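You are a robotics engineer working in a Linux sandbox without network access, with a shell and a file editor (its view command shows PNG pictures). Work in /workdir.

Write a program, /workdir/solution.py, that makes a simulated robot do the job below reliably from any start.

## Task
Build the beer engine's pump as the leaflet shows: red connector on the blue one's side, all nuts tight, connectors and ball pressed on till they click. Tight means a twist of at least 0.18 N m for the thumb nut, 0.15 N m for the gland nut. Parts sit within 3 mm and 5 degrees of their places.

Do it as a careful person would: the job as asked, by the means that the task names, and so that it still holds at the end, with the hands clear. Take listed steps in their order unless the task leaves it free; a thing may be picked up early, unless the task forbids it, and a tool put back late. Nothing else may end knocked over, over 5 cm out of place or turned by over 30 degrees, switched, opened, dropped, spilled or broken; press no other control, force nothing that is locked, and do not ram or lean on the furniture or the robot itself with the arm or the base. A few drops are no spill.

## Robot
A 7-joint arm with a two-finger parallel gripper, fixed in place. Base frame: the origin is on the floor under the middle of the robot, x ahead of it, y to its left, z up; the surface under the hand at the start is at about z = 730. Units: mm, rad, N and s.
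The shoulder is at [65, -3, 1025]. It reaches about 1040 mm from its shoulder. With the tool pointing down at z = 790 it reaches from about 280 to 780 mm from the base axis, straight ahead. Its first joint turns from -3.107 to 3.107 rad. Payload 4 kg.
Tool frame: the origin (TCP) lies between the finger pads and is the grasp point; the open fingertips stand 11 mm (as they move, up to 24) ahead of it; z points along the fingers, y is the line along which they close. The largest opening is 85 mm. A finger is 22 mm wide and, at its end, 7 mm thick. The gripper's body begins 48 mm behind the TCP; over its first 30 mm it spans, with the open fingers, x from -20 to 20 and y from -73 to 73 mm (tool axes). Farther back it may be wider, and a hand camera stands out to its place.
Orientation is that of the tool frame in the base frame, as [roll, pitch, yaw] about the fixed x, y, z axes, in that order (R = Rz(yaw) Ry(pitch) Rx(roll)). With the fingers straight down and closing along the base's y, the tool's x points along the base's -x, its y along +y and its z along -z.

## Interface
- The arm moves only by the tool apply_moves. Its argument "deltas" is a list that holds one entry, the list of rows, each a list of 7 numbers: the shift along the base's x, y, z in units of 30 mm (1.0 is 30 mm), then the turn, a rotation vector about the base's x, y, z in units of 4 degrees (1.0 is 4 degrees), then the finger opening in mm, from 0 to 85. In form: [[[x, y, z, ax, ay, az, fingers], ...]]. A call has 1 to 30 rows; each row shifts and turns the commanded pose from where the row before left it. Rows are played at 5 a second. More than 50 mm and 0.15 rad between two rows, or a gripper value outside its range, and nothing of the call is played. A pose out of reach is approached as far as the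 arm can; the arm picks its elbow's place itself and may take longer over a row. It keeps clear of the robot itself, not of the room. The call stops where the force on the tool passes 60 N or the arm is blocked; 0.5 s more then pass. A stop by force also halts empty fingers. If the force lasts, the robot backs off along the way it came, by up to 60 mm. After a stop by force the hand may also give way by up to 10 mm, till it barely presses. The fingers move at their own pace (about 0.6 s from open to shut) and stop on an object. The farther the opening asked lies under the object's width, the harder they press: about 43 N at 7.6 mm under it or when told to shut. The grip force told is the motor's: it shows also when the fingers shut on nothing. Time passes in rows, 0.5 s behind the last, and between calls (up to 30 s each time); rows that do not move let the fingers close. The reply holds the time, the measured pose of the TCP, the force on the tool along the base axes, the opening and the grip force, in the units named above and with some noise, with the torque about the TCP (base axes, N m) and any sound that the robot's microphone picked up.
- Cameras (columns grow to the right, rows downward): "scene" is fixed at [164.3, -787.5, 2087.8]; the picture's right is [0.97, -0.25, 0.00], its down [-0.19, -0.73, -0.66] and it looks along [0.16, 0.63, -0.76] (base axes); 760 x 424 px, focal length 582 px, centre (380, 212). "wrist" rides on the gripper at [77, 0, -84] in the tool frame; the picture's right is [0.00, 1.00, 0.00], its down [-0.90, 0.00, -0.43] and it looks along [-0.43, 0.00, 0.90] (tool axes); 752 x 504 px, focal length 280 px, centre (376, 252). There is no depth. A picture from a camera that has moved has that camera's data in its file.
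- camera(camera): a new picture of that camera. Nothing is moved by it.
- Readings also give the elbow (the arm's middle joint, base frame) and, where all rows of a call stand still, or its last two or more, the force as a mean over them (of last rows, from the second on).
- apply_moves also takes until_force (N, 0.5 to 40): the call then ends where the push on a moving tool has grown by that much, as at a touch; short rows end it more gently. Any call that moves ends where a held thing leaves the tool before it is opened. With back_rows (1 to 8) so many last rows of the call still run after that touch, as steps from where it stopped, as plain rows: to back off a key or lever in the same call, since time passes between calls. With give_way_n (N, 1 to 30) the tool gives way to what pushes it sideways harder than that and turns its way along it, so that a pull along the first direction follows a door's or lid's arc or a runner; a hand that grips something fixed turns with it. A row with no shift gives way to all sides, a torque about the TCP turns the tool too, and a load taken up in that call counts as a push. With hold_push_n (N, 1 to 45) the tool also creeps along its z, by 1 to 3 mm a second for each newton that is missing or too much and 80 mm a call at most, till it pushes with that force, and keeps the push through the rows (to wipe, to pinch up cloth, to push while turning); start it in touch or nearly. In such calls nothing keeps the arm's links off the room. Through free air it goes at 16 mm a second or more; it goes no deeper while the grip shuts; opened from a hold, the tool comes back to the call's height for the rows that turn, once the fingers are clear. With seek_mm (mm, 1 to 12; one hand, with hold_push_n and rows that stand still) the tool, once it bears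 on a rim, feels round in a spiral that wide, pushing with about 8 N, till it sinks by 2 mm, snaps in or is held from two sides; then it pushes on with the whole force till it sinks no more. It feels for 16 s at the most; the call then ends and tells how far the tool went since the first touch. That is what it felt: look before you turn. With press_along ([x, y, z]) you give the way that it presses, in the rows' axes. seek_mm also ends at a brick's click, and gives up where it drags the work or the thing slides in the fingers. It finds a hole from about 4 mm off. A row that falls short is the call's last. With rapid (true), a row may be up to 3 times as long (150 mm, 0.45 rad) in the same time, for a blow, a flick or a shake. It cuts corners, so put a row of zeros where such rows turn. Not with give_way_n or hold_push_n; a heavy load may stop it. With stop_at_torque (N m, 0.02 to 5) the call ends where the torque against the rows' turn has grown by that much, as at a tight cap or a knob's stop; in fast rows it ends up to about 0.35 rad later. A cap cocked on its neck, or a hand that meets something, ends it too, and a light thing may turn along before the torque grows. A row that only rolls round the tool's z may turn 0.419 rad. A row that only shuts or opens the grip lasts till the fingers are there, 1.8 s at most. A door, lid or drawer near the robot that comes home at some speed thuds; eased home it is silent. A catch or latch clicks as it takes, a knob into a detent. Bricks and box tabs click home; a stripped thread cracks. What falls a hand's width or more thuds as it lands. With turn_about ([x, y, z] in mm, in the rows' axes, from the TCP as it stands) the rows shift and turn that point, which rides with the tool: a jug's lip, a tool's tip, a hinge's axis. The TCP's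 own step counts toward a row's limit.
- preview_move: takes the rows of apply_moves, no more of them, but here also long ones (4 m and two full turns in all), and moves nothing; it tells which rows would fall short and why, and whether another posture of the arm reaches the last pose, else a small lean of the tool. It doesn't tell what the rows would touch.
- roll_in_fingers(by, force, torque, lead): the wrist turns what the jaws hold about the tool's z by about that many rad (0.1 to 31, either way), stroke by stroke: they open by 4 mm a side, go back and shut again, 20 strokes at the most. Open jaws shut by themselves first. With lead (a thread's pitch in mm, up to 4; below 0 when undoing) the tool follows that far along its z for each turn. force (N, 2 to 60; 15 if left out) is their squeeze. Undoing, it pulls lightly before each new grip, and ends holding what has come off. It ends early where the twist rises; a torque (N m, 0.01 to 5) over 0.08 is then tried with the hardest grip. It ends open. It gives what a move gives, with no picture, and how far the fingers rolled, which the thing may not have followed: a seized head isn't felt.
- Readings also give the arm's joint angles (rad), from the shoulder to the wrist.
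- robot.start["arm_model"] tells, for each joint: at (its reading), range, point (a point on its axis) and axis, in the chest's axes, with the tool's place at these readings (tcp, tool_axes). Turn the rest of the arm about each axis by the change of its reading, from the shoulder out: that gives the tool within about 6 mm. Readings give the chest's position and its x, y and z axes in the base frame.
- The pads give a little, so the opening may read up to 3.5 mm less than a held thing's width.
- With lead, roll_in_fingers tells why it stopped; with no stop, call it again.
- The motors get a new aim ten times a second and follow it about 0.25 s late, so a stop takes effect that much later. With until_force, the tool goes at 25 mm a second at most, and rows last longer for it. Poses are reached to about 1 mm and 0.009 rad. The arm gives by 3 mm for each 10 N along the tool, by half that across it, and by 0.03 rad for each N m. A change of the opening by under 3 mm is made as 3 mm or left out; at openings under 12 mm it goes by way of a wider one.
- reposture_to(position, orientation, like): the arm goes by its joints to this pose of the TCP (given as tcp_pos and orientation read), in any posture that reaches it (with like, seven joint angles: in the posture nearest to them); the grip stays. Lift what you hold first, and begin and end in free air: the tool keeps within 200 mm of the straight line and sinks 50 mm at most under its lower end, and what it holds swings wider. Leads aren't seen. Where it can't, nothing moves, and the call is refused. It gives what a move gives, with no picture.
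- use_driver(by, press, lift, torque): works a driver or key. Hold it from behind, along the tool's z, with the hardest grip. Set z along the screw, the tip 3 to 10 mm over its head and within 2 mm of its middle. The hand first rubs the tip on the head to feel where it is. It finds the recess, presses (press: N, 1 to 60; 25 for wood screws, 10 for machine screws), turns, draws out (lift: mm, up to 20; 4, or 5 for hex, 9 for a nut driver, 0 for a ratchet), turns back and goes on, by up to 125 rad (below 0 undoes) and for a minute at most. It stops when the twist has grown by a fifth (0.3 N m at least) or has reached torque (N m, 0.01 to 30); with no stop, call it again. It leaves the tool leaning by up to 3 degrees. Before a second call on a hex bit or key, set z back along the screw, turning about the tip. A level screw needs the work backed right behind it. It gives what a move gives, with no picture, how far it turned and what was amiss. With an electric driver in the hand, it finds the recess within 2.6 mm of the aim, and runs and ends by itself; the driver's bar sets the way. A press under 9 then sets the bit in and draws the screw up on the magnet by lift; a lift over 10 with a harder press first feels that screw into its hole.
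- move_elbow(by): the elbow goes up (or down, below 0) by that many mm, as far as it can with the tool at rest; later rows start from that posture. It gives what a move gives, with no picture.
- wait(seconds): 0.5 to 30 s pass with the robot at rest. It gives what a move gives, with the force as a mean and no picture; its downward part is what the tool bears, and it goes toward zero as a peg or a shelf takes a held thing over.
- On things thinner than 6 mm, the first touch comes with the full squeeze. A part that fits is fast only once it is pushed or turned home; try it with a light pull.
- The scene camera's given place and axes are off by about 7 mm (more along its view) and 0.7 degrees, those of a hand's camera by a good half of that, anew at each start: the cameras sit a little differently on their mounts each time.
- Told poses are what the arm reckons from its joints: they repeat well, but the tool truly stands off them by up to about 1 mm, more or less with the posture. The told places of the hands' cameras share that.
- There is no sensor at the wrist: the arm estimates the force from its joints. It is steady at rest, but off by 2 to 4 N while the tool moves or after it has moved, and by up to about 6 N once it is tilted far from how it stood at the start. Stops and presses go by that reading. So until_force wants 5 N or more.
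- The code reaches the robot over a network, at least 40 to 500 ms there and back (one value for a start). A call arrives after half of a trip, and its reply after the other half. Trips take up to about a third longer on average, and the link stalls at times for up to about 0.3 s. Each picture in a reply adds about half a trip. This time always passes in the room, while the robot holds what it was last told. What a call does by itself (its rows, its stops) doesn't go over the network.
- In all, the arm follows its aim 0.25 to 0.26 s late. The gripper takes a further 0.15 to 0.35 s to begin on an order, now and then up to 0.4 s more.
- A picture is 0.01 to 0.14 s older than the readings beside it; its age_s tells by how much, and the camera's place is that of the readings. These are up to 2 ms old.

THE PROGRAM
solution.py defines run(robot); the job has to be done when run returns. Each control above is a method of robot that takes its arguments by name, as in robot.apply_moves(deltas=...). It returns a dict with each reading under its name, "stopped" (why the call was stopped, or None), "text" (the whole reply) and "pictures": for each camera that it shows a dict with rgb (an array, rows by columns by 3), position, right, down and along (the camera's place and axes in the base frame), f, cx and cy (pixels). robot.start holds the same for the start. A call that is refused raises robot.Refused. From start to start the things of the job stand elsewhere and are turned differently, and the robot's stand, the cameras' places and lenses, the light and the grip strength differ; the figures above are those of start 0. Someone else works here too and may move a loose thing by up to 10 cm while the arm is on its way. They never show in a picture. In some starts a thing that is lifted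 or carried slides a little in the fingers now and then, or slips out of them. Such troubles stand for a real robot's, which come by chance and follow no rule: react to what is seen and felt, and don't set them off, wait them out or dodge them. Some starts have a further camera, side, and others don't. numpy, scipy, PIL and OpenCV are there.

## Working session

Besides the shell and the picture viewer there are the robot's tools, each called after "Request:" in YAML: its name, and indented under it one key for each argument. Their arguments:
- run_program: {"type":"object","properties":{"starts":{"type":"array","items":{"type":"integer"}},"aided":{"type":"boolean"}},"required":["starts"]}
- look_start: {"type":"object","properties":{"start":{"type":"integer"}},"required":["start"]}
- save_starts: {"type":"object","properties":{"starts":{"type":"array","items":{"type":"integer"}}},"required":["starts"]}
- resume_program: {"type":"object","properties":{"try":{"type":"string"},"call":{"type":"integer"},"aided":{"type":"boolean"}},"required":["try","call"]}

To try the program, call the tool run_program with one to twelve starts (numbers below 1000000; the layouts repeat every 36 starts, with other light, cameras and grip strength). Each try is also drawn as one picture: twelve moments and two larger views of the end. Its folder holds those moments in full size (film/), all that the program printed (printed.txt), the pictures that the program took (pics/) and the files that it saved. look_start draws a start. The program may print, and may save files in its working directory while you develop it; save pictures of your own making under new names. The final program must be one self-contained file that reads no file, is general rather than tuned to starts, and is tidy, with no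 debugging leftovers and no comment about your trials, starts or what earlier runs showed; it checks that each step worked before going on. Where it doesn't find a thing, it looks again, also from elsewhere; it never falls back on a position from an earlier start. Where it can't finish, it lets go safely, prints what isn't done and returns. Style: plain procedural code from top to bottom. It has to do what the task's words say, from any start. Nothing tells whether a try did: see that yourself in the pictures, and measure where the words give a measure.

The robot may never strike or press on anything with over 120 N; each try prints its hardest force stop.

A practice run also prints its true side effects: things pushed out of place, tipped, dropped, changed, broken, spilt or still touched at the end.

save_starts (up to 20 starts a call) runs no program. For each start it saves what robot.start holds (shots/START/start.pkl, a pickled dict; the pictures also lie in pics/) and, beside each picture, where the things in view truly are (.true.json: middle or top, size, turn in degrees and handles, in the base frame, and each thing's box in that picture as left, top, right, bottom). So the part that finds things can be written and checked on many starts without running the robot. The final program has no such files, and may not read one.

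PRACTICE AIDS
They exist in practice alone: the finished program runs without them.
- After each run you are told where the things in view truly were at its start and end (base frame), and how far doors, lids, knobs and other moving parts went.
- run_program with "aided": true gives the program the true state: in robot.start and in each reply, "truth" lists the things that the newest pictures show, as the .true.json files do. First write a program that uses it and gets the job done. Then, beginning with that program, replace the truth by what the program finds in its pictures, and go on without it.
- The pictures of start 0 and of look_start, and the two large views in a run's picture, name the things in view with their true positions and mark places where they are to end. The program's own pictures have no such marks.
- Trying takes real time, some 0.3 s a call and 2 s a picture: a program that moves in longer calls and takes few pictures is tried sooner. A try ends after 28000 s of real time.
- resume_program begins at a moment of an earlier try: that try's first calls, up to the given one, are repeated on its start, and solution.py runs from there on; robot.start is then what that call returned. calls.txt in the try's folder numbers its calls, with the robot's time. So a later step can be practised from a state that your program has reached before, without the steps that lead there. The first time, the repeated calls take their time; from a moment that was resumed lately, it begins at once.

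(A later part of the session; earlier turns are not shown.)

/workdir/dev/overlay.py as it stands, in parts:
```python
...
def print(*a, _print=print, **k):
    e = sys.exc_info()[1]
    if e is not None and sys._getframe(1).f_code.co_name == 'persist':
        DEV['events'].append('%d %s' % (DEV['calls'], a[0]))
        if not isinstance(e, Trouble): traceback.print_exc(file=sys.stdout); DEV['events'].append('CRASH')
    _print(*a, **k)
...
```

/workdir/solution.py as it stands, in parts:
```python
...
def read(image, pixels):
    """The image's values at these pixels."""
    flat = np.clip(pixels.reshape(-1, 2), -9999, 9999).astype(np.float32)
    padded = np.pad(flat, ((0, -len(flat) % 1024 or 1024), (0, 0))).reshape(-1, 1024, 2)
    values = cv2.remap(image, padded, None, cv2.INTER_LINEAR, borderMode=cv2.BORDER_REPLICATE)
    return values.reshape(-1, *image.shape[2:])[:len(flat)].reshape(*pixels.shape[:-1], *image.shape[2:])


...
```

```bash
cd /workdir; sed -i '/^from scipy.optimize import least_squares$/d' src/a_motion.py; cat src/[a-f]_*.py > solution.py; cp -r src src_033; cat dev/mk.sh; python3 - <<'E'
import ast,re,collections
s=open('/workdir/solution.py').read(); t=ast.parse(s)
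names=[n.name for n in t.body if isinstance(n,(ast.FunctionDef,ast.ClassDef))]+[x.id for n in t.body if isinstance(n,ast.Assign) for tg in n.targets for x in ast.walk(tg) if isinstance(x,ast.Name)]
use=collections.Counter(x.id for x in ast.walk(t) if isinstance(x,ast.Name) and isinstance(x.ctx,ast.Load))
print('unused',[n for n in names if not use[n]]); print('dups',[n for n,c in collections.Counter(names).items() if c>1])
import builtins
g={}; exec(s,g)
stored={x.id for x in ast.walk(t) if isinstance(x,ast.Name) and isinstance(x.ctx,ast.Store)}|{a.arg for x in ast.walk(t) if isinstance(x,ast.arguments) for a in x.args+[y for y in (x.vararg,x.kwarg) if y]}|{x.name for x in ast.walk(t) if isinstance(x,(ast.FunctionDef,ast.ExceptHandler))}
print('undefined',[n for n in use if n not in g and n not in stored and not hasattr(builtins,n)])
print(max(len(l) for l in s.split('\n')), len(s.split('\n')), re.findall(r'print\(.*',s), 'open(' in s)
E
```

```text
cd /workdir; export OMP_NUM_THREADS=1 OPENBLAS_NUM_THREADS=1; (timeout 550 python3 dev/mock2.py $(seq 0 2 35) > /tmp/o0 2>&1 & timeout 550 python3 dev/mock2.py $(seq 1 2 35) > /tmp/o1 2>&1; wait); cat /tmp/o0 /tmp/o1 | sed "s/ connector//g; s/thumb nut/tn/g; s/'//g" | grep -v "fitted 16" | grep -v "is built" | grep -v "!flip\|z -0.1" | cut -c1-200 | head -${1:-60}; cat /tmp/o0 /tmp/o1 | grep -c "fitted 16"
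unused ['run']
dups []
undefined []
136 1764 ['print(f"{what}: {trouble}")', 'print("Not done: " + ", ".join(not_done) if not_done else "The pump is built.")'] False
```

Request:
run_program:
  starts: [1076,1074,1042,1043,1044,1045,1046,1047,1048,1049,1050,1051]

```text
start 1076: the program ran to its end; ended at 2012 s after 669 calls; force stops 0; side effects: none; picture: runs/033_start1076/film.png
truly, at the start (base frame, mm): pump base middle [451.0, 212.0, 808.0], turned 146.0 degrees; foot valve middle [618.0, 394.0, 743.0], turned -96.0 degrees; bottom seal middle [256.0, 329.0, 734.0], turned 123.0 degrees; pump barrel middle [291.0, 591.0, 777.0], turned -159.0 degrees; piston middle [575.0, 348.0, 810.0], turned -131.0 degrees; flap valve middle [415.0, 381.0, 736.0], turned 128.0 degrees; top seal middle [420.0, 549.0, 734.0], turned 88.0 degrees; top block middle [781.0, 185.0, 747.0], turned -8.0 degrees; gland seal middle [474.0, 414.0, 734.0], turned 59.0 degrees; thumb nut middle [757.0, 62.0, 737.0], turned 145.0 degrees; thumb nut middle [655.0, 267.0, 737.0], turned -167.0 degrees; thumb nut middle [514.0, -20.0, 737.0], turned -67.0 degrees; thumb nut middle [560.0, 152.0, 737.0], turned -49.0 degrees; gland nut middle [362.0, 317.0, 741.0], turned 81.0 degrees; rod ball middle [638.0, 135.0, 739.0], turned -52.0 degrees; inlet connector middle [789.0, -30.0, 739.0], turned -117.0 degrees
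truly, at the end (base frame, mm): pump base middle [450.0, 212.0, 808.0], turned 146.0 degrees; bottom seal middle [441.0, 197.0, 760.0], turned 120.0 degrees; pump barrel middle [441.0, 198.0, 811.0], turned -173.0 degrees; piston middle [441.0, 198.0, 851.0], turned -135.0 degrees; flap valve middle [441.0, 198.0, 799.0], turned 96.0 degrees; top block middle [441.0, 198.0, 871.0], turned 146.0 degrees; thumb nut middle [451.0, 142.0, 882.0], turned 148.0 degrees; thumb nut middle [430.0, 253.0, 882.0], turned -136.0 degrees; thumb nut middle [385.0, 187.0, 882.0], turned -76.0 degrees; thumb nut middle [496.0, 208.0, 882.0], turned -76.0 degrees; gland nut middle [441.0, 198.0, 891.0], turned 58.0 degrees; rod ball middle [441.0, 198.0, 934.0], turned 25.0 degrees; inlet connector middle [484.0, 261.0, 776.0], turned 44.0 degrees; outlet connector middle [463.0, 230.0, 894.0], turned 145.0 degrees
The pump is built.

start 1074: the program ran to its end; ended at 2333 s after 845 calls; force stops 0; side effects: none; picture: runs/033_start1074/film.png
truly, at the start (base frame, mm): pump base middle [399.0, 438.0, 808.0], turned 104.0 degrees; foot valve middle [374.0, 754.0, 743.0], turned 45.0 degrees; bottom seal middle [147.0, 764.0, 734.0], turned 152.0 degrees; pump barrel middle [226.0, 705.0, 777.0], turned 21.0 degrees; piston middle [18.0, 654.0, 810.0], turned -14.0 degrees; flap valve middle [411.0, 857.0, 736.0], turned 95.0 degrees; top seal middle [194.0, 472.0, 734.0], turned -177.0 degrees; top block middle [679.0, 228.0, 747.0], turned 115.0 degrees; gland seal middle [336.0, 306.0, 734.0], turned 112.0 degrees; thumb nut middle [360.0, 630.0, 737.0], turned -136.0 degrees; thumb nut middle [710.0, 28.0, 737.0], turned 176.0 degrees;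 thumb nut middle [528.0, 370.0, 737.0], turned -10.0 degrees; thumb nut middle [491.0, 178.0, 737.0], turned 49.0 degrees; gland nut middle [643.0, 418.0, 741.0], turned 41.0 degrees; rod ball middle [597.0, 132.0, 739.0], turned 74.0 degrees; inlet connector middle [551.0, 163.0, 739.0], turned -62.0 degrees
truly, at the end (base frame, mm): pump base middle [399.0, 438.0, 808.0], turned 104.0 degrees; top block middle [382.0, 434.0, 871.0], turned 104.0 degrees; thumb nut middle [411.0, 482.0, 882.0], turned -171.0 degrees; thumb nut middle [353.0, 385.0, 882.0], turned -164.0 degrees; thumb nut middle [431.0, 405.0, 882.0], turned 22.0 degrees; thumb nut middle [334.0, 463.0, 882.0], turned 102.0 degrees; gland nut middle [382.0, 434.0, 891.0], turned 0.0 degrees; rod ball middle [382.0, 434.0, 934.0], turned -17.0 degrees; inlet connector middle [456.0, 453.0, 776.0], turned -127.0 degrees; outlet connector middle [420.0, 444.0, 895.0], turned -128.0 degrees
blue connector: the arm did not get to a pose
The pump is built.

start 1042: the program ran to its end; ended at 1759 s after 641 calls; force stops 0; side effects: none; picture: runs/033_start1042/film.png
truly, at the start (base frame, mm): pump base middle [535.0, 366.0, 808.0], turned -44.0 degrees; foot valve middle [195.0, 364.0, 743.0], turned -39.0 degrees; bottom seal middle [337.0, 429.0, 734.0], turned 169.0 degrees; pump barrel middle [276.0, 339.0, 777.0], turned 46.0 degrees; piston middle [211.0, 484.0, 810.0], turned -63.0 degrees; flap valve middle [304.0, 656.0, 736.0], turned -14.0 degrees; top seal middle [344.0, 202.0, 734.0], turned -34.0 degrees; top block middle [670.0, 255.0, 747.0], turned -146.0 degrees; gland seal middle [495.0, 250.0, 734.0], turned 34.0 degrees; thumb nut middle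 [566.0, 20.0, 737.0], turned -118.0 degrees; thumb nut middle [553.0, 98.0, 737.0], turned -149.0 degrees; thumb nut middle [444.0, 80.0, 737.0], turned -16.0 degrees; thumb nut middle [400.0, 140.0, 737.0], turned 43.0 degrees; gland nut middle [622.0, 93.0, 741.0], turned -57.0 degrees; rod ball middle [490.0, 122.0, 739.0], turned 80.0 degrees; inlet connector middle [641.0, -33.0, 739.0], turned 152.0 degrees
truly, at the end (base frame, mm): pump base middle [535.0, 366.0, 808.0], turned -45.0 degrees; bottom seal middle [547.0, 378.0, 760.0], turned 157.0 degrees; top block middle [548.0, 378.0, 871.0], turned -45.0 degrees; thumb nut middle [604.0, 379.0, 882.0], turned -109.0 degrees; thumb nut middle [547.0, 322.0, 882.0], turned -112.0 degrees; thumb nut middle [490.0, 378.0, 882.0], turned -37.0 degrees; thumb nut middle [547.0, 435.0, 882.0], turned -132.0 degrees; gland nut middle [548.0, 378.0, 891.0], turned -50.0 degrees; rod ball middle [548.0, 379.0, 934.0], turned 126.0 degrees; inlet connector middle [494.0, 325.0, 777.0], turned -33.0 degrees; outlet connector middle [521.0, 351.0, 895.0], turned -54.0 degrees; leaflet middle [673.0, 510.0, 863.0], turned -44.0 degrees
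The pump is built.

start 1043: the program ran to its end; ended at 1983 s after 684 calls; force stops 0; side effects: none; picture: runs/033_start1043/film.png
truly, at the start (base frame, mm): pump base middle [652.0, 58.0, 808.0], turned -174.0 degrees; foot valve middle [482.0, 271.0, 743.0], turned -68.0 degrees; bottom seal middle [387.0, 233.0, 734.0], turned -139.0 degrees; pump barrel middle [503.0, 214.0, 777.0], turned -83.0 degrees; piston middle [663.0, 296.0, 810.0], turned -14.0 degrees; flap valve middle [758.0, 244.0, 736.0], turned -97.0 degrees; top seal middle [589.0, 465.0, 734.0], turned 52.0 degrees; top block middle [663.0, -359.0, 747.0], turned 143.0 degrees; gland seal middle [713.0, -74.0, 734.0], turned -136.0 degrees; thumb nut middle [377.0, 78.0, 737.0], turned -57.0 degrees; thumb nut middle [538.0, -246.0, 737.0], turned 126.0 degrees; thumb nut middle [604.0, -167.0, 737.0], turned -176.0 degrees; thumb nut middle [622.0, -246.0, 737.0], turned -160.0 degrees; gland nut middle [472.0, -147.0, 741.0], turned -178.0 degrees; rod ball middle [518.0, -373.0, 739.0], turned -178.0 degrees; inlet connector middle [449.0, -264.0, 739.0], turned -133.0 degrees
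truly, at the end (base frame, mm): pump base middle [652.0, 58.0, 808.0], turned -174.0 degrees; bottom seal middle [653.0, 40.0, 760.0], turned -173.0 degrees; pump barrel middle [654.0, 40.0, 811.0], turned -108.0 degrees; piston middle [654.0, 40.0, 851.0], turned -40.0 degrees; flap valve middle [654.0, 40.0, 799.0], turned -169.0 degrees; top block middle [654.0, 40.0, 871.0], turned -174.0 degrees; thumb nut middle [618.0, -4.0, 882.0], turned -99.0 degrees; thumb nut middle [610.0, 76.0, 882.0], turned 135.0 degrees; thumb nut middle [689.0, 84.0, 882.0], turned -179.0 degrees; thumb nut middle [698.0, 5.0, 882.0], turned -172.0 degrees; gland nut middle [654.0, 40.0, 891.0], turned 112.0 degrees; rod ball middle [654.0, 40.0, 934.0], turned -103.0 degrees; inlet connector middle [646.0, 116.0, 776.0], turned -39.0 degrees; outlet connector middle [651.0, 80.0, 895.0], turned 19.0 degrees; leaflet middle [865.0, -32.0, 863.0], turned -88.0 degrees
The pump is built.

start 1044: the program ran to its end; ended at 2077 s after 828 calls; force stops 0; side effects: none; picture: runs/033_start1044/film.png
truly, at the start (base frame, mm): pump base middle [454.0, 313.0, 808.0], turned -45.0 degrees; foot valve middle [163.0, 487.0, 743.0], turned 89.0 degrees; bottom seal middle [322.0, 201.0, 734.0], turned 8.0 degrees; pump barrel middle [240.0, 554.0, 777.0], turned -149.0 degrees; piston middle [326.0, 431.0, 810.0], turned 6.0 degrees; flap valve middle [7.0, 503.0, 736.0], turned -142.0 degrees; top seal middle [233.0, 381.0, 734.0], turned -171.0 degrees; top block middle [661.0, 226.0, 747.0], turned -14.0 degrees; gland seal middle [827.0, 154.0, 734.0], turned -123.0 degrees; thumb nut middle [374.0, 118.0, 737.0], turned 51.0 degrees; thumb nut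 middle [538.0, 190.0, 737.0], turned 18.0 degrees; thumb nut middle [634.0, 41.0, 737.0], turned -98.0 degrees; thumb nut middle [541.0, 59.0, 737.0], turned 58.0 degrees; gland nut middle [565.0, -24.0, 741.0], turned -83.0 degrees; rod ball middle [590.0, 108.0, 739.0], turned -22.0 degrees; inlet connector middle [470.0, 67.0, 739.0], turned 133.0 degrees
truly, at the end (base frame, mm): pump base middle [455.0, 313.0, 808.0], turned -46.0 degrees; bottom seal middle [467.0, 325.0, 760.0], turned 12.0 degrees; pump barrel middle [467.0, 325.0, 811.0], turned -169.0 degrees; piston middle [468.0, 325.0, 851.0], turned -21.0 degrees; flap valve middle [468.0, 326.0, 799.0], turned 145.0 degrees; top block middle [467.0, 326.0, 871.0], turned -45.0 degrees; thumb nut middle [524.0, 325.0, 882.0], turned 38.0 degrees; thumb nut middle [466.0, 269.0, 882.0], turned 45.0 degrees; thumb nut middle [468.0, 382.0, 882.0], turned -83.0 degrees; thumb nut middle [410.0, 326.0, 882.0], turned 32.0 degrees; gland nut middle [467.0, 326.0, 891.0], turned -61.0 degrees; rod ball middle [468.0, 325.0, 934.0], turned -73.0 degrees; inlet connector middle [413.0, 273.0, 776.0], turned -57.0 degrees; outlet connector middle [440.0, 298.0, 894.0], turned -156.0 degrees; leaflet middle [747.0, 494.0, 863.0], turned -48.0 degrees
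thumb nut 4: it slipped out of the fingers
red connector: it slipped out of the fingers
The pump is built.

start 1045: the program ran to its end; ended at 644 s after 442 calls; force stops 0; side effects: none; picture: runs/033_start1045/film.png
truly, at the start (base frame, mm): pump base middle [343.0, 310.0, 808.0], turned 136.0 degrees; foot valve middle [425.0, 386.0, 743.0], turned -149.0 degrees; bottom seal middle [37.0, 542.0, 734.0], turned 17.0 degrees; pump barrel middle [191.0, 566.0, 777.0], turned 42.0 degrees; piston middle [91.0, 616.0, 810.0], turned 85.0 degrees; flap valve middle [112.0, 421.0, 736.0], turned -109.0 degrees; top seal middle [443.0, 457.0, 734.0], turned 31.0 degrees; top block middle [678.0, 299.0, 747.0], turned -36.0 degrees; gland seal middle [330.0, 523.0, 734.0], turned -104.0 degrees; thumb nut middle [539.0, 47.0, 737.0], turned -151.0 degrees; thumb nut middle [787.0, 148.0, 737.0], turned 140.0 degrees; thumb nut middle [527.0, 232.0, 737.0], turned -133.0 degrees; thumb nut middle [478.0, 88.0, 737.0], turned 137.0 degrees; gland nut middle [201.0, 375.0, 741.0], turned 65.0 degrees; rod ball middle [563.0, -20.0, 739.0], turned -102.0 degrees; inlet connector middle [578.0, 382.0, 739.0], turned -118.0 degrees
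truly, at the end (base frame, mm): pump base middle [343.0, 310.0, 808.0], turned 136.0 degrees; bottom seal middle [331.0, 297.0, 760.0], turned -37.0 degrees; pump barrel middle [331.0, 298.0, 811.0], turned 8.0 degrees; piston middle [330.0, 299.0, 851.0], turned 41.0 degrees; flap valve middle [330.0, 299.0, 799.0], turned -150.0 degrees; top seal middle [324.0, 291.0, 882.0], turned -45.0 degrees; top block middle [678.0, 299.0, 747.0], turned -36.0 degrees; gland seal middle [330.0, 523.0, 734.0], turned -104.0 degrees; thumb nut middle [539.0, 47.0, 737.0], turned -151.0 degrees; thumb nut middle [787.0, 148.0, 737.0], turned 140.0 degrees; thumb nut middle [527.0, 232.0, 737.0], turned -133.0 degrees; thumb nut middle [478.0, 88.0, 737.0], turned 137.0 degrees; gland nut middle [201.0, 375.0, 741.0], turned 65.0 degrees; rod ball middle [563.0, -20.0, 739.0], turned -102.0 degrees; inlet connector middle [578.0, 382.0, 739.0], turned -118.0 degrees; outlet connector middle [657.0, 111.0, 739.0], turned -176.0 degrees
top seal: it does not show in its place
top seal: it is not to be found
top seal: it is not to be found
top seal: it is not to be found
top seal: it is not to be found
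top seal: it is not to be found
Not done: top seal, top block, thumb nut 1, thumb nut 2, thumb nut 3, thumb nut 4, gland seal, gland nut, blue connector, red connector, ball

start 1046: the program ran to its end; ended at 2096 s after 781 calls; force stops 0; side effects: none; picture: runs/033_start1046/film.png
truly, at the start (base frame, mm): pump base middle [519.0, 467.0, 808.0], turned 26.0 degrees; foot valve middle [432.0, 378.0, 743.0], turned 25.0 degrees; bottom seal middle [267.0, 421.0, 734.0], turned 83.0 degrees; pump barrel middle [244.0, 683.0, 777.0], turned 98.0 degrees; piston middle [277.0, 544.0, 810.0], turned -99.0 degrees; flap valve middle [394.0, 609.0, 736.0], turned 34.0 degrees; top seal middle [148.0, 523.0, 734.0], turned -171.0 degrees; top block middle [632.0, 301.0, 747.0], turned 144.0 degrees; gland seal middle [596.0, 159.0, 734.0], turned -30.0 degrees; thumb nut middle [825.0, 92.0, 737.0], turned 142.0 degrees; thumb nut middle [802.0, 6.0, 737.0], turned -155.0 degrees; thumb nut middle [453.0, 199.0, 737.0], turned 139.0 degrees; thumb nut middle [638.0, 71.0, 737.0], turned 165.0 degrees; gland nut middle [391.0, 340.0, 741.0], turned 81.0 degrees; rod ball middle [439.0, 149.0, 739.0], turned -152.0 degrees; inlet connector middle [731.0, 150.0, 739.0], turned 122.0 degrees
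truly, at the end (base frame, mm): pump base middle [505.0, 449.0, 808.0], turned 32.0 degrees; bottom seal middle [495.0, 463.0, 760.0], turned 58.0 degrees; top block middle [496.0, 464.0, 871.0], turned 32.0 degrees; thumb nut middle [440.0, 476.0, 882.0], turned 148.0 degrees; thumb nut middle [551.0, 452.0, 882.0], turned -150.0 degrees; thumb nut middle [508.0, 519.0, 882.0], turned 133.0 degrees; thumb nut middle [483.0, 409.0, 882.0], turned 171.0 degrees; gland nut middle [496.0, 464.0, 891.0], turned 94.0 degrees; rod ball middle [496.0, 465.0, 934.0], turned 134.0 degrees; inlet connector middle [536.0, 400.0, 776.0], turned -94.0 degrees; outlet connector middle [517.0, 432.0, 895.0], turned 84.0 degrees; leaflet middle [748.0, 549.0, 863.0], turned -46.0 degrees
gland seal: it slipped out of the fingers
The pump is built.

start 1047: the program ran to its end; ended at 1973 s after 661 calls; force stops 0; side effects: none; picture: runs/033_start1047/film.png
truly, at the start (base frame, mm): pump base middle [490.0, -41.0, 808.0], turned -99.0 degrees; foot valve middle [582.0, -153.0, 743.0], turned -107.0 degrees; bottom seal middle [344.0, 151.0, 734.0], turned 150.0 degrees; pump barrel middle [515.0, 268.0, 777.0], turned 51.0 degrees; piston middle [366.0, 404.0, 810.0], turned -130.0 degrees; flap valve middle [552.0, 108.0, 736.0], turned 111.0 degrees; top seal middle [662.0, 390.0, 734.0], turned -172.0 degrees; top block middle [389.0, -313.0, 747.0], turned 9.0 degrees; gland seal middle [317.0, -203.0, 734.0], turned 27.0 degrees; thumb nut middle [291.0, -73.0, 737.0], turned -15.0 degrees; thumb nut middle [308.0, 51.0, 737.0], turned 129.0 degrees; thumb nut middle [622.0, -228.0, 737.0], turned 156.0 degrees; thumb nut middle [288.0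, -282.0, 737.0], turned -106.0 degrees; gland nut middle [736.0, -283.0, 741.0], turned 62.0 degrees; rod ball middle [621.0, -146.0, 739.0], turned -6.0 degrees; inlet connector middle [546.0, -207.0, 739.0], turned -125.0 degrees
truly, at the end (base frame, mm): pump base middle [490.0, -41.0, 808.0], turned -99.0 degrees; bottom seal middle [508.0, -43.0, 760.0], turned 110.0 degrees; pump barrel middle [508.0, -44.0, 811.0], turned 14.0 degrees; piston middle [508.0, -44.0, 851.0], turned 172.0 degrees; flap valve middle [508.0, -44.0, 799.0], turned 103.0 degrees; top block middle [508.0, -44.0, 871.0], turned -99.0 degrees; thumb nut middle [553.0, -10.0, 882.0], turned -169.0 degrees; thumb nut middle [541.0, -89.0, 882.0], turned -138.0 degrees; thumb nut middle [474.0, 2.0, 882.0], turned 101.0 degrees; thumb nut middle [462.0, -77.0, 882.0], turned -62.0 degrees; gland nut middle [508.0, -44.0, 891.0], turned 54.0 degrees; rod ball middle [509.0, -44.0, 934.0], turned 81.0 degrees; inlet connector middle [433.0, -32.0, 776.0], turned 120.0 degrees; outlet connector middle [470.0, -38.0, 894.0], turned 136.0 degrees; leaflet middle [830.0, 58.0, 863.0], turned -85.0 degrees
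The pump is built.

start 1048: the program ran to its end; ended at 1902 s after 716 calls; force stops 0; side effects: none; picture: runs/033_start1048/film.png
truly, at the start (base frame, mm): pump base middle [536.0, 424.0, 808.0], turned 132.0 degrees; foot valve middle [391.0, 464.0, 743.0], turned -154.0 degrees; bottom seal middle [389.0, 187.0, 734.0], turned -167.0 degrees; pump barrel middle [588.0, 238.0, 777.0], turned 66.0 degrees; piston middle [364.0, 335.0, 810.0], turned -173.0 degrees; flap valve middle [236.0, 339.0, 736.0], turned -110.0 degrees; top seal middle [250.0, 459.0, 734.0], turned 8.0 degrees; top block middle [773.0, 266.0, 747.0], turned -50.0 degrees; gland seal middle [775.0, -52.0, 734.0], turned -63.0 degrees; thumb nut middle [694.0, -106.0, 737.0], turned -85.0 degrees; thumb nut middle [609.0, 130.0, 737.0], turned 51.0 degrees; thumb nut middle [463.0, 332.0, 737.0], turned -53.0 degrees; thumb nut middle [836.0, 187.0, 737.0], turned -67.0 degrees; gland nut middle [741.0, 56.0, 741.0], turned 129.0 degrees; rod ball middle [857.0, 121.0, 739.0], turned -128.0 degrees; inlet connector middle [700.0, 169.0, 739.0], turned 28.0 degrees
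truly, at the end (base frame, mm): pump base middle [498.0, 406.0, 808.0], turned 137.0 degrees; bottom seal middle [486.0, 393.0, 760.0], turned -175.0 degrees; pump barrel middle [486.0, 394.0, 811.0], turned 94.0 degrees; piston middle [486.0, 394.0, 851.0], turned -176.0 degrees; top block middle [486.0, 394.0, 871.0], turned 137.0 degrees; thumb nut middle [543.0, 396.0, 882.0], turned -87.0 degrees; thumb nut middle [430.0, 391.0, 882.0], turned 59.0 degrees; thumb nut middle [484.0, 450.0, 882.0], turned 3.0 degrees; thumb nut middle [488.0, 337.0, 882.0], turned -69.0 degrees; gland nut middle [486.0, 394.0, 891.0], turned 152.0 degrees; rod ball middle [486.0, 394.0, 934.0], turned 138.0 degrees; inlet connector middle [539.0, 450.0, 777.0], turned -96.0 degrees; outlet connector middle [513.0, 423.0, 895.0], turned 141.0 degrees; leaflet middle [746.0, 560.0, 863.0], turned -48.0 degrees
The pump is built.

start 1049: the program ran to its end; ended at 2132 s after 753 calls; force stops 0; side effects: none; picture: runs/033_start1049/film.png
truly, at the start (base frame, mm): pump base middle [479.0, 523.0, 808.0], turned -58.0 degrees; foot valve middle [447.0, 169.0, 743.0], turned -59.0 degrees; bottom seal middle [145.0, 441.0, 734.0], turned 26.0 degrees; pump barrel middle [52.0, 612.0, 777.0], turned 80.0 degrees; piston middle [325.0, 853.0, 810.0], turned -78.0 degrees; flap valve middle [287.0, 547.0, 736.0], turned 159.0 degrees; top seal middle [173.0, 590.0, 734.0], turned -112.0 degrees; top block middle [616.0, 310.0, 747.0], turned 46.0 degrees; gland seal middle [556.0, 171.0, 734.0], turned 41.0 degrees; thumb nut middle [545.0, 226.0, 737.0], turned 20.0 degrees; thumb nut middle [499.0, 298.0, 737.0], turned -18.0 degrees; thumb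 nut middle [744.0, 390.0, 737.0], turned -49.0 degrees; thumb nut middle [488.0, 75.0, 737.0], turned -20.0 degrees; gland nut middle [574.0, 417.0, 741.0], turned 87.0 degrees; rod ball middle [491.0, 143.0, 739.0], turned 151.0 degrees; inlet connector middle [294.0, 340.0, 739.0], turned -128.0 degrees
truly, at the end (base frame, mm): pump base middle [436.0, 492.0, 808.0], turned -61.0 degrees; top block middle [451.0, 501.0, 871.0], turned -61.0 degrees; thumb nut middle [397.0, 516.0, 882.0], turned -151.0 degrees; thumb nut middle [506.0, 485.0, 882.0], turned -35.0 degrees; thumb nut middle [436.0, 446.0, 882.0], turned -46.0 degrees; thumb nut middle [467.0, 555.0, 882.0], turned -7.0 degrees; gland nut middle [451.0, 501.0, 891.0], turned 76.0 degrees; rod ball middle [452.0, 501.0, 934.0], turned 139.0 degrees; outlet connector middle [417.0, 482.0, 895.0], turned -165.0 degrees; leaflet middle [626.0, 712.0, 863.0], turned -44.0 degrees
The pump is built.

start 1050: the program ran to its end; ended at 1902 s after 665 calls; force stops 0; side effects: none; picture: runs/033_start1050/film.png
truly, at the start (base frame, mm): pump base middle [468.0, 39.0, 808.0], turned 85.0 degrees; foot valve middle [372.0, -107.0, 743.0], turned -73.0 degrees; bottom seal middle [367.0, 383.0, 734.0], turned 161.0 degrees; pump barrel middle [625.0, 30.0, 777.0], turned -157.0 degrees; piston middle [389.0, 263.0, 810.0], turned 142.0 degrees; flap valve middle [331.0, 58.0, 736.0], turned -9.0 degrees; top seal middle [598.0, 216.0, 734.0], turned 48.0 degrees; top block middle [569.0, -217.0, 747.0], turned -21.0 degrees; gland seal middle [586.0, 128.0, 734.0], turned 154.0 degrees; thumb nut middle [469.0, 165.0, 737.0], turned -75.0 degrees; thumb nut middle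 [288.0, -104.0, 737.0], turned 143.0 degrees; thumb nut middle [710.0, -326.0, 737.0], turned -82.0 degrees; thumb nut middle [312.0, -44.0, 737.0], turned 175.0 degrees; gland nut middle [629.0, -53.0, 741.0], turned -141.0 degrees; rod ball middle [388.0, -356.0, 739.0], turned 6.0 degrees; inlet connector middle [575.0, -436.0, 739.0], turned -1.0 degrees
truly, at the end (base frame, mm): pump base middle [468.0, 38.0, 808.0], turned 84.0 degrees; bottom seal middle [451.0, 40.0, 760.0], turned 108.0 degrees; pump barrel middle [451.0, 40.0, 811.0], turned -162.0 degrees; piston middle [452.0, 40.0, 851.0], turned 107.0 degrees; flap valve middle [452.0, 40.0, 799.0], turned -55.0 degrees; top block middle [451.0, 40.0, 871.0], turned 84.0 degrees; thumb nut middle [415.0, 84.0, 882.0], turned -132.0 degrees; thumb nut middle [407.0, 4.0, 882.0], turned -84.0 degrees; thumb nut middle [494.0, 76.0, 882.0], turned -56.0 degrees; thumb nut middle [486.0, -4.0, 882.0], turned -23.0 degrees; gland nut middle [451.0, 40.0, 891.0], turned -143.0 degrees; rod ball middle [452.0, 41.0, 934.0], turned 95.0 degrees; inlet connector middle [527.0, 33.0, 776.0], turned -133.0 degrees; outlet connector middle [490.0, 36.0, 895.0], turned -134.0 degrees
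The pump is built.

start 1051: the program ran to its end; ended at 1939 s after 627 calls; force stops 0; side effects: none; picture: runs/033_start1051/film.png
truly, at the start (base frame, mm): pump base middle [590.0, 9.0, 808.0], turned 17.0 degrees; foot valve middle [367.0, 143.0, 743.0], turned -155.0 degrees; bottom seal middle [675.0, 404.0, 734.0], turned -121.0 degrees; pump barrel middle [511.0, 210.0, 777.0], turned -114.0 degrees; piston middle [638.0, 295.0, 810.0], turned -16.0 degrees; flap valve middle [413.0, 227.0, 736.0], turned 86.0 degrees; top seal middle [409.0, 331.0, 734.0], turned 172.0 degrees; top block middle [582.0, -215.0, 747.0], turned -21.0 degrees; gland seal middle [420.0, -78.0, 734.0], turned -77.0 degrees; thumb nut middle [621.0, -420.0, 737.0], turned -89.0 degrees; thumb nut middle [408.0, -405.0, 737.0], turned -7.0 degrees; thumb nut middle [364.0, 59.0, 737.0], turned -123.0 degrees; thumb nut middle [489.0, -386.0, 737.0], turned 156.0 degrees; gland nut middle [435.0, -134.0, 741.0], turned 38.0 degrees; rod ball middle [451.0, 33.0, 739.0], turned 114.0 degrees; inlet connector middle [356.0, -389.0, 739.0], turned 5.0 degrees
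truly, at the end (base frame, mm): pump base middle [590.0, 10.0, 808.0], turned 17.0 degrees; bottom seal middle [584.0, 27.0, 760.0], turned -137.0 degrees; pump barrel middle [586.0, 26.0, 811.0], turned -116.0 degrees; piston middle [586.0, 26.0, 851.0], turned -39.0 degrees; top block middle [585.0, 26.0, 871.0], turned 17.0 degrees; thumb nut middle [535.0, 53.0, 882.0], turned -72.0 degrees; thumb nut middle [635.0, 0.0, 882.0], turned 10.0 degrees; thumb nut middle [611.0, 76.0, 882.0], turned -150.0 degrees; thumb nut middle [559.0, -24.0, 882.0], turned 172.0 degrees; gland nut middle [585.0, 26.0, 891.0], turned -20.0 degrees; rod ball middle [586.0, 26.0, 934.0], turned -63.0 degrees; inlet connector middle [608.0, -46.0, 776.0], turned 15.0 degrees; outlet connector middle [596.0, -11.0, 894.0], turned 19.0 degrees; leaflet middle [828.0, 52.0, 863.0], turned -94.0 degrees
The pump is built.
```

```bash
cd /workdir; cp solution.py solution_033.py; ls runs/033_start1045; ls runs/033_start1045/pics | grep png | tr '\n' ' '; sed -n 175,260p runs/033_start1045/calls.txt | tr '\n' ';'
```

```text
calls.txt
film
film.png
pics
printed.txt
solution.py
000_scene.png 000_side.png 000_wrist.png 005_wrist.png 007_wrist.png 010_wrist.png 012_wrist.png 014_wrist.png 017_wrist.png 019_wrist.png 021_wrist.png 024_wrist.png 026_wrist.png 029_wrist.png 031_wrist.png 034_wrist.png 036_wrist.png 039_wrist.png 041_wrist.png 044_wrist.png 047_wrist.png 050_wrist.png 057_wrist.png 060_wrist.png 066_wrist.png 074_wrist.png 077_wrist.png 080_wrist.png 084_wrist.png 094_wrist.png 098_wrist.png 101_wrist.png 111_wrist.png 113_wrist.png 115_wrist.png 119_wrist.png 129_wrist.png 132_wrist.png 137_wrist.png 145_wrist.png 148_wrist.png 150_wrist.png 153_wrist.png 161_wrist.png 163_wrist.png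 172_wrist.png 174_wrist.png 176_wrist.png 179_wrist.png 187_wrist.png 189_wrist.png 196_wrist.png 211_wrist.png 217_wrist.png 219_wrist.png 222_wrist.png 225_wrist.png 233_wrist.png 237_wrist.png 240_wrist.png 247_wrist.png 250_wrist.png 252_wrist.png 254_wrist.png 256_wrist.png 259_wrist.png 263_wrist.png 265_wrist.png 267_wrist.png 269_wrist.png 271_wrist.png 274_wrist.png 276_wrist.png 278_wrist.png 280_wrist.png 282_wrist.png 284_wrist.png 286_wrist.png 289_wrist.png 291_wrist.png 293_wrist.png 295_wrist.png 297_wrist.png 299_wrist.png 301_wrist.png 305_wrist.png 307_wrist.png 309_wrist.png 311_wrist.png 313_wrist.png 315_wrist.png 318_wrist.png 320_wrist.png 322_wrist.png 324_wrist.png 326_wrist.png 328_wrist.png 330_wrist.png 332_wrist.png 334_wrist.png 337_wrist.png 339_wrist.png 341_wrist.png 343_wrist.png 346_wrist.png 348_wrist.png 350_wrist.png 353_wrist.png 355_wrist.png 357_wrist.png 359_wrist.png 361_wrist.png 363_wrist.png 365_wrist.png 367_wrist.png 370_wrist.png 372_wrist.png 374_wrist.png 376_wrist.png 378_wrist.png 380_wrist.png 383_wrist.png 385_wrist.png 387_wrist.png 389_wrist.png 392_wrist.png 395_wrist.png 397_wrist.png 399_wrist.png 401_wrist.png 403_wrist.png 405_wrist.png 408_wrist.png 410_wrist.png 412_wrist.png 414_wrist.png 416_wrist.png 418_wrist.png 420_wrist.png 422_wrist.png 424_wrist.png 426_wrist.png 428_wrist.png 430_wrist.png 433_wrist.png 435_wrist.png 437_wrist.png 439_wrist.png 442_wrist.png 444_wrist.png 446_wrist.png 448_wrist.png 451_wrist.png 453_wrist.png 455_wrist.png 457_wrist.png 459_wrist.png 461_wrist.png 463_wrist.png 465_wrist.png 467_wrist.png 469_wrist.png 471_wrist.png 473_wrist.png 475_wrist.png 478_wrist.png 480_wrist.png 482_wrist.png 484_wrist.png 486_wrist.png 175 259.7 s apply_moves;176 260.9 s apply_moves;177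 261.9 s apply_moves;178 262.7 s apply_moves;179 264.0 s apply_moves;180 265.0 s apply_moves;181 265.1 s camera;182 266.1 s apply_moves;183 268.7 s apply_moves;184 269.7 s apply_moves;185 270.6 s apply_moves;186 272.9 s apply_moves;187 273.0 s camera;188 276.7 s apply_moves;189 276.8 s camera;190 279.7 s apply_moves;191 279.8 s camera;192 281.3 s apply_moves;193 282.1 s apply_moves;194 282.2 s camera;195 283.9 s apply_moves;196 285.0 s apply_moves;197 285.8 s apply_moves;198 286.6 s apply_moves;199 287.8 s apply_moves;200 288.9 s wait;201 290.5 s apply_moves;202 290.6 s camera;203 294.2 s apply_moves;204 295.0 s apply_moves;205 295.1 s camera;206 298.4 s apply_moves;207 299.2 s apply_moves;208 299.3 s camera;209 300.9 s apply_moves;210 301.7 s apply_moves;211 302.9 s apply_moves;212 304.1 s apply_moves;213 304.9 s apply_moves;214 307.3 s apply_moves;215 307.4 s camera;216 311.1 s apply_moves;217 311.2 s camera;218 312.6 s apply_moves;219 312.7 s camera;220 315.9 s apply_moves;221 315.9 s camera;222 321.3 s apply_moves;223 321.4 s camera;224 324.5 s apply_moves;225 326.3 s move_elbow;226 326.4 s camera;227 327.8 s apply_moves;228 329.2 s apply_moves;229 329.3 s camera;230 332.0 s apply_moves;231 332.1 s camera;232 334.8 s apply_moves;233 334.9 s camera;234 337.6 s apply_moves;235 337.7 s camera;236 344.3 s apply_moves;237 344.4 s camera;238 347.1 s apply_moves;239 347.2 s camera;240 350.7 s apply_moves;241 350.8 s camera;242 353.7 s apply_moves;243 353.8 s camera;244 358.0 s apply_moves;245 358.1 s camera;246 360.8 s apply_moves;247 360.9 s camera;248 362.8 s apply_moves;249 362.9 s camera;250 364.8 s apply_moves;251 364.9 s camera;252 367.0 s apply_moves;253 367.1 s camera;254 369.1 s apply_moves;255 369.2 s camera;256 372.1 s apply_moves;257 372.2 s camera;258 374.1 s apply_moves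;259 374.2 s camera;260 376.1 s apply_moves;
```

View /workdir/runs/033_start1045/film.png

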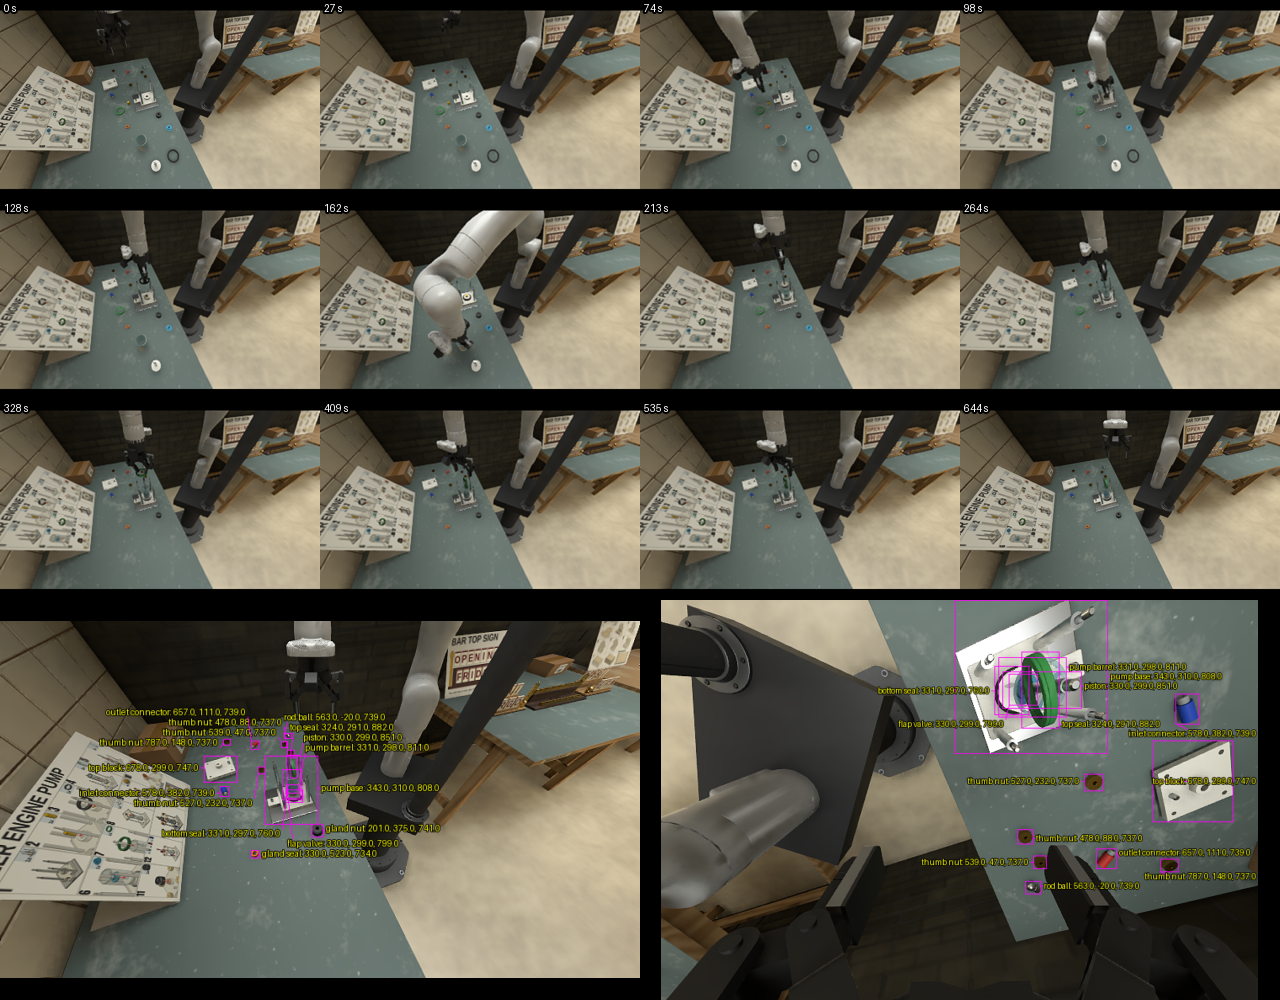

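```bash
cd /workdir; cat > dev/t52.py <<'E'
import sys,glob,os,json,cv2,numpy as np
d='/workdir/runs/'+sys.argv[1]
cams=[int(l.split()[0]) for l in open(d+'/calls.txt') if l.strip().endswith('camera')]
f=[x for x in sorted(glob.glob(d+'/pics/*wrist.png'),key=lambda x:int(os.path.basename(x).split('_')[0])) if not os.path.basename(x).startswith('000')]
print(len(cams),len(f))
ims=[]
for c in map(int,sys.argv[2:]):
    a=f[cams.index(c)]; im=cv2.imread(a); 
    j=a.replace('.png','.json'); print(c,a, open(j).read()[:300] if os.path.exists(j) else '')
    im=(255*(im/255.)**.7).astype(np.uint8)[120:,110:640]; cv2.putText(im,str(c),(3,15),0,.6,(0,255,255)); ims.append(im)
while len(ims)%3: ims.append(ims[0]*0)
cv2.imwrite('/tmp/a.png',np.vstack([np.hstack(ims[i:i+3]) for i in range(0,len(ims),3)]))
E
python3 dev/t52.py 033_start1045 194 202 205 208 215 217 219 221 223; ls runs/033_start1045/film; grep -h "== top seal" -A34 runs/032_start1032/out.txt | cut -c1-220
```

```text
167 167
194 /workdir/runs/033_start1045/pics/225_wrist.png {"position": [490.0, 516.9, 865.5], "right": [0.7663, -0.6425, 0.0024], "down": [-0.5803, -0.6905, 0.432], "along": [-0.2759, -0.3324, -0.9019], "f": 279.9, "cx": 376.0, "cy": 252.0, "age_s": 0.123}
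202 /workdir/runs/033_start1045/pics/233_wrist.png {"position": [490.7, 516.3, 870.0], "right": [0.7672, -0.6414, -0.0021], "down": [-0.5784, -0.6934, 0.4298], "along": [-0.2772, -0.3285, -0.9029], "f": 279.9, "cx": 376.0, "cy": 252.0, "age_s": 0.131}
205 /workdir/runs/033_start1045/pics/237_wrist.png {"position": [382.6, 353.6, 1056.0], "right": [0.7258, -0.6879, -0.0001], "down": [-0.6193, -0.6535, 0.4351], "along": [-0.2994, -0.3158, -0.9004], "f": 279.9, "cx": 376.0, "cy": 252.0, "age_s": 0.11}
208 /workdir/runs/033_start1045/pics/240_wrist.png {"position": [382.6, 355.1, 993.9], "right": [0.726, -0.6877, 0.0031], "down": [-0.6225, -0.6553, 0.4278], "along": [-0.2922, -0.3126, -0.9039], "f": 279.9, "cx": 376.0, "cy": 252.0, "age_s": 0.107}
215 /workdir/runs/033_start1045/pics/247_wrist.png {"position": [390.4, 293.2, 1041.2], "right": [-0.0651, -0.9979, -0.0004], "down": [-0.9002, 0.0584, 0.4316], "along": [-0.4307, 0.0285, -0.9021], "f": 279.9, "cx": 376.0, "cy": 252.0, "age_s": 0.118}
217 /workdir/runs/033_start1045/pics/250_wrist.png {"position": [318.8, 357.4, 1042.0], "right": [0.9862, 0.1658, 0.0031], "down": [0.1484, -0.8905, 0.4302], "along": [0.0742, -0.4238, -0.9028], "f": 279.9, "cx": 376.0, "cy": 252.0, "age_s": 0.115}
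219 /workdir/runs/033_start1045/pics/252_wrist.png {"position": [328.0, 359.2, 1041.9], "right": [0.9999, 0.0143, 0.0019], "down": [0.0121, -0.9024, 0.4309], "along": [0.0079, -0.4308, -0.9024], "f": 279.9, "cx": 376.0, "cy": 252.0, "age_s": 0.119}
221 /workdir/runs/033_start1045/pics/254_wrist.png {"position": [268.0, 304.4, 1041.7], "right": [0.1102, 0.9939, 0.001], "down": [0.8953, -0.0997, 0.4343], "along": [0.4318, -0.047, -0.9008], "f": 279.9, "cx": 376.0, "cy": 252.0, "age_s": 0.104}
223 /workdir/runs/033_start1045/pics/256_wrist.png {"position": [390.6, 303.0, 1041.7], "right": [0.0881, -0.9961, 0.0026], "down": [-0.8976, -0.0783, 0.4337], "along": [-0.4319, -0.0405, -0.901], "f": 279.9, "cx": 376.0, "cy": 252.0, "age_s": 0.111}
00_0s.png
01_27s.png
02_74s.png
03_98s.png
04_128s.png
05_162s.png
06_213s.png
07_264s.png
08_328s.png
09_409s.png
10_535s.png
11_644s.png
== top seal 168
  169 281s take_standing/take/look_from/travel   ('tcp', array([398.3, 145.3, 883.2])) F [ 0.7 -0.1 -0.9] w 14.4 0.0 q [ 0.05 -0.03  0.77 -0.03] [0.44 0.36] 
  170 pic 51 take_standing/take/look_from/look
    > confirm top seal True [397.83 145.02 730.  ] [0. 0. 1.] 0.88
  171 283s take_standing/take/travel   ('tcp', array([398.4, 145.8, 783.3])) F [ 0.2 -0.3 -0.1] w 14.4 0.0 q [ 0.03 -0.04  0.45 -0.01] [0.43 0.58] 
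  172 284s take_standing/take/travel   ('tcp', array([398.2, 145.7, 780.9])) F [ 0.   0.2 -0.1] w 14.4 0.0 q [ 0.03 -0.04  0.44 -0.01] [0.43 0.59] 
  173 pic 52 take_standing/take/look
    > confirm top seal True [398.25 145.13 730.  ] [0. 0. 1.] 0.85
    > confirm top seal True [398.16 145.09 730.  ] [0. 0. 1.] 0.84
  174 286s take_standing/take  until_force=12 ('tcp', array([398.8, 145.8, 760.3])) F [ 0.1 -0.3 -0.5] w 14.4 0.1 q [ 0.03 -0.05  0.38 -0.01] [0.42 0.64] 
  175 287s take_standing/take/settle   ('tcp', array([398.9, 145.8, 760.5])) F [ 0.2 -0.5 -0.6] w 14.4 0.1 q [ 0.03 -0.05  0.38 -0.01] [0.42 0.64] 
  176 288s take_standing/take/settle   ('tcp', array([397.9, 144.7, 760.6])) F [ 0.1  0.3 -1.2] w 14.4 0.0 q [ 0.03 -0.05  0.38 -0.  ] [0.42 0.64] 
  177 289s take_standing/take   ('tcp', array([398. , 144.8, 757.4])) F [ 0.3  0.4 -0.2] w 14.4 0.0 q [ 0.03 -0.05  0.37 -0.  ] [0.42 0.65] 
  178 290s take_standing/take/set_grip   ('tcp', array([397.9, 144.7, 757.5])) F [ 0.2  0.4 -0.4] w 33.1 0.0 q [ 0.03 -0.05  0.37 -0.  ] [0.42 0.65] 
  179 291s take_standing/take/pause wait  ('tcp', array([397.9, 144.7, 757.5])) F [ 0.3  0.3 -0.4] w 33.1 0.1 q [ 0.03 -0.05  0.37 -0.  ] [0.42 0.65] 
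  180 293s take_standing/take   ('part', array([-260.69, -206.84,   28.5 ])) F [-0.5 -0.6 -2. ] w 33.1 0.0 q [ 0.03 -0.04  0.46 -0.01] [0.42 0.57] 
  181 pic 53 take_standing/take/look
    > check_hold top seal [ 0.45  0.6  -0.  ] 0.78
  182 298s bring/travel   ('part', array([ -0.97,   0.38, 218.5 ])) F [ 0.2  0.4 -0.7] w 33.1 0.0 q [ 0.22 -0.14  1.32  0.12] [-0.11  0.63] 
  183 299s bring/travel   ('part', array([ -1.17,   0.63, 214.9 ])) F [ 0.1  0.5 -0.2] w 33.1 0.1 q [ 0.22 -0.14  1.31  0.12] [-0.11  0.63] 
  184 pic 54 bring/look
    > check_hold top seal [-0.16 -0.64  0.  ] 0.83
    > refit_pump 0.17 [ 596.09 -121.92  730.  ] 0.74
    > sight top seal [0.45 0.98] 0.72
  185 302s bring/hold_at  until_force=10 ('part', array([ -0.99,   0.98, 152.  ])) F [-0.8  1.7 -1.1] w 33.1 0.1 q [ 0.21 -0.15  1.14  0.13] [-0.11  0.68] 
  186 303s bring/hold_at/settle   ('part', array([  0.22,   1.18, 152.2 ])) F [-1.2  1.5 -1.4] w 33.1 0.1 q [ 0.21 -0.15  1.14  0.13] [-0.11  0.68] 
  187 pic 55 bring/look
    > check_hold top seal [ 0.  -0.4  0. ] 0.8
    > sight top seal [0.71 1.29] 0.76
  188 305s feel_in/hold_at  until_force=10 ('part', array([ -0.79,   1.35, 132.7 ])) F [-1.5  1.3 -0.5] w 33.1 0.1 q [ 0.2  -0.15  1.09  0.13] [-0.11  0.7 ] 
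  189 306s feel_in/hold_at/settle   ('part', array([  0.41,   1.48, 133.3 ])) F [-1.6  1.4 -0.8] w 33.1 0.0 q [ 0.2  -0.15  1.1   0.14] [-0.12  0.7 ] 
  190 307s feel_in/lower  until_force=6 ('part', array([  0.35,   1.52, 124.8 ])) F [-2.2  1.1  1.1] w 32.9 0.0 q [ 0.2  -0.15  1.08  0.14] [-0.11  0.72] 
  191 309s let_go/set_grip   ('tcp', array([ 597.3, -121.7,  882. ])) F [-2.4  1.1  1.7] w 15.6 0.1 q [ 0.2  -0.15  1.08  0.14] [-0.12  0.72] 
  192 310s let_go/rise   ('tcp', array([ 598.2, -122.6,  907.3])) F [-0.8  0.5 -1.5] w 15.6 0.1 q [ 0.21 -0.15  1.14  0.13] [-0.11  0.69] 
  193 312s seen_in_place/inspect/look_from/travel   ('tcp', array([ 584.8, -130.8,  958.4])) F [-1.3  0.8 -1.5] w 60.0 0.0 q [-0.01  0.    1.24  0.92] [-0.25  0.61] 
```

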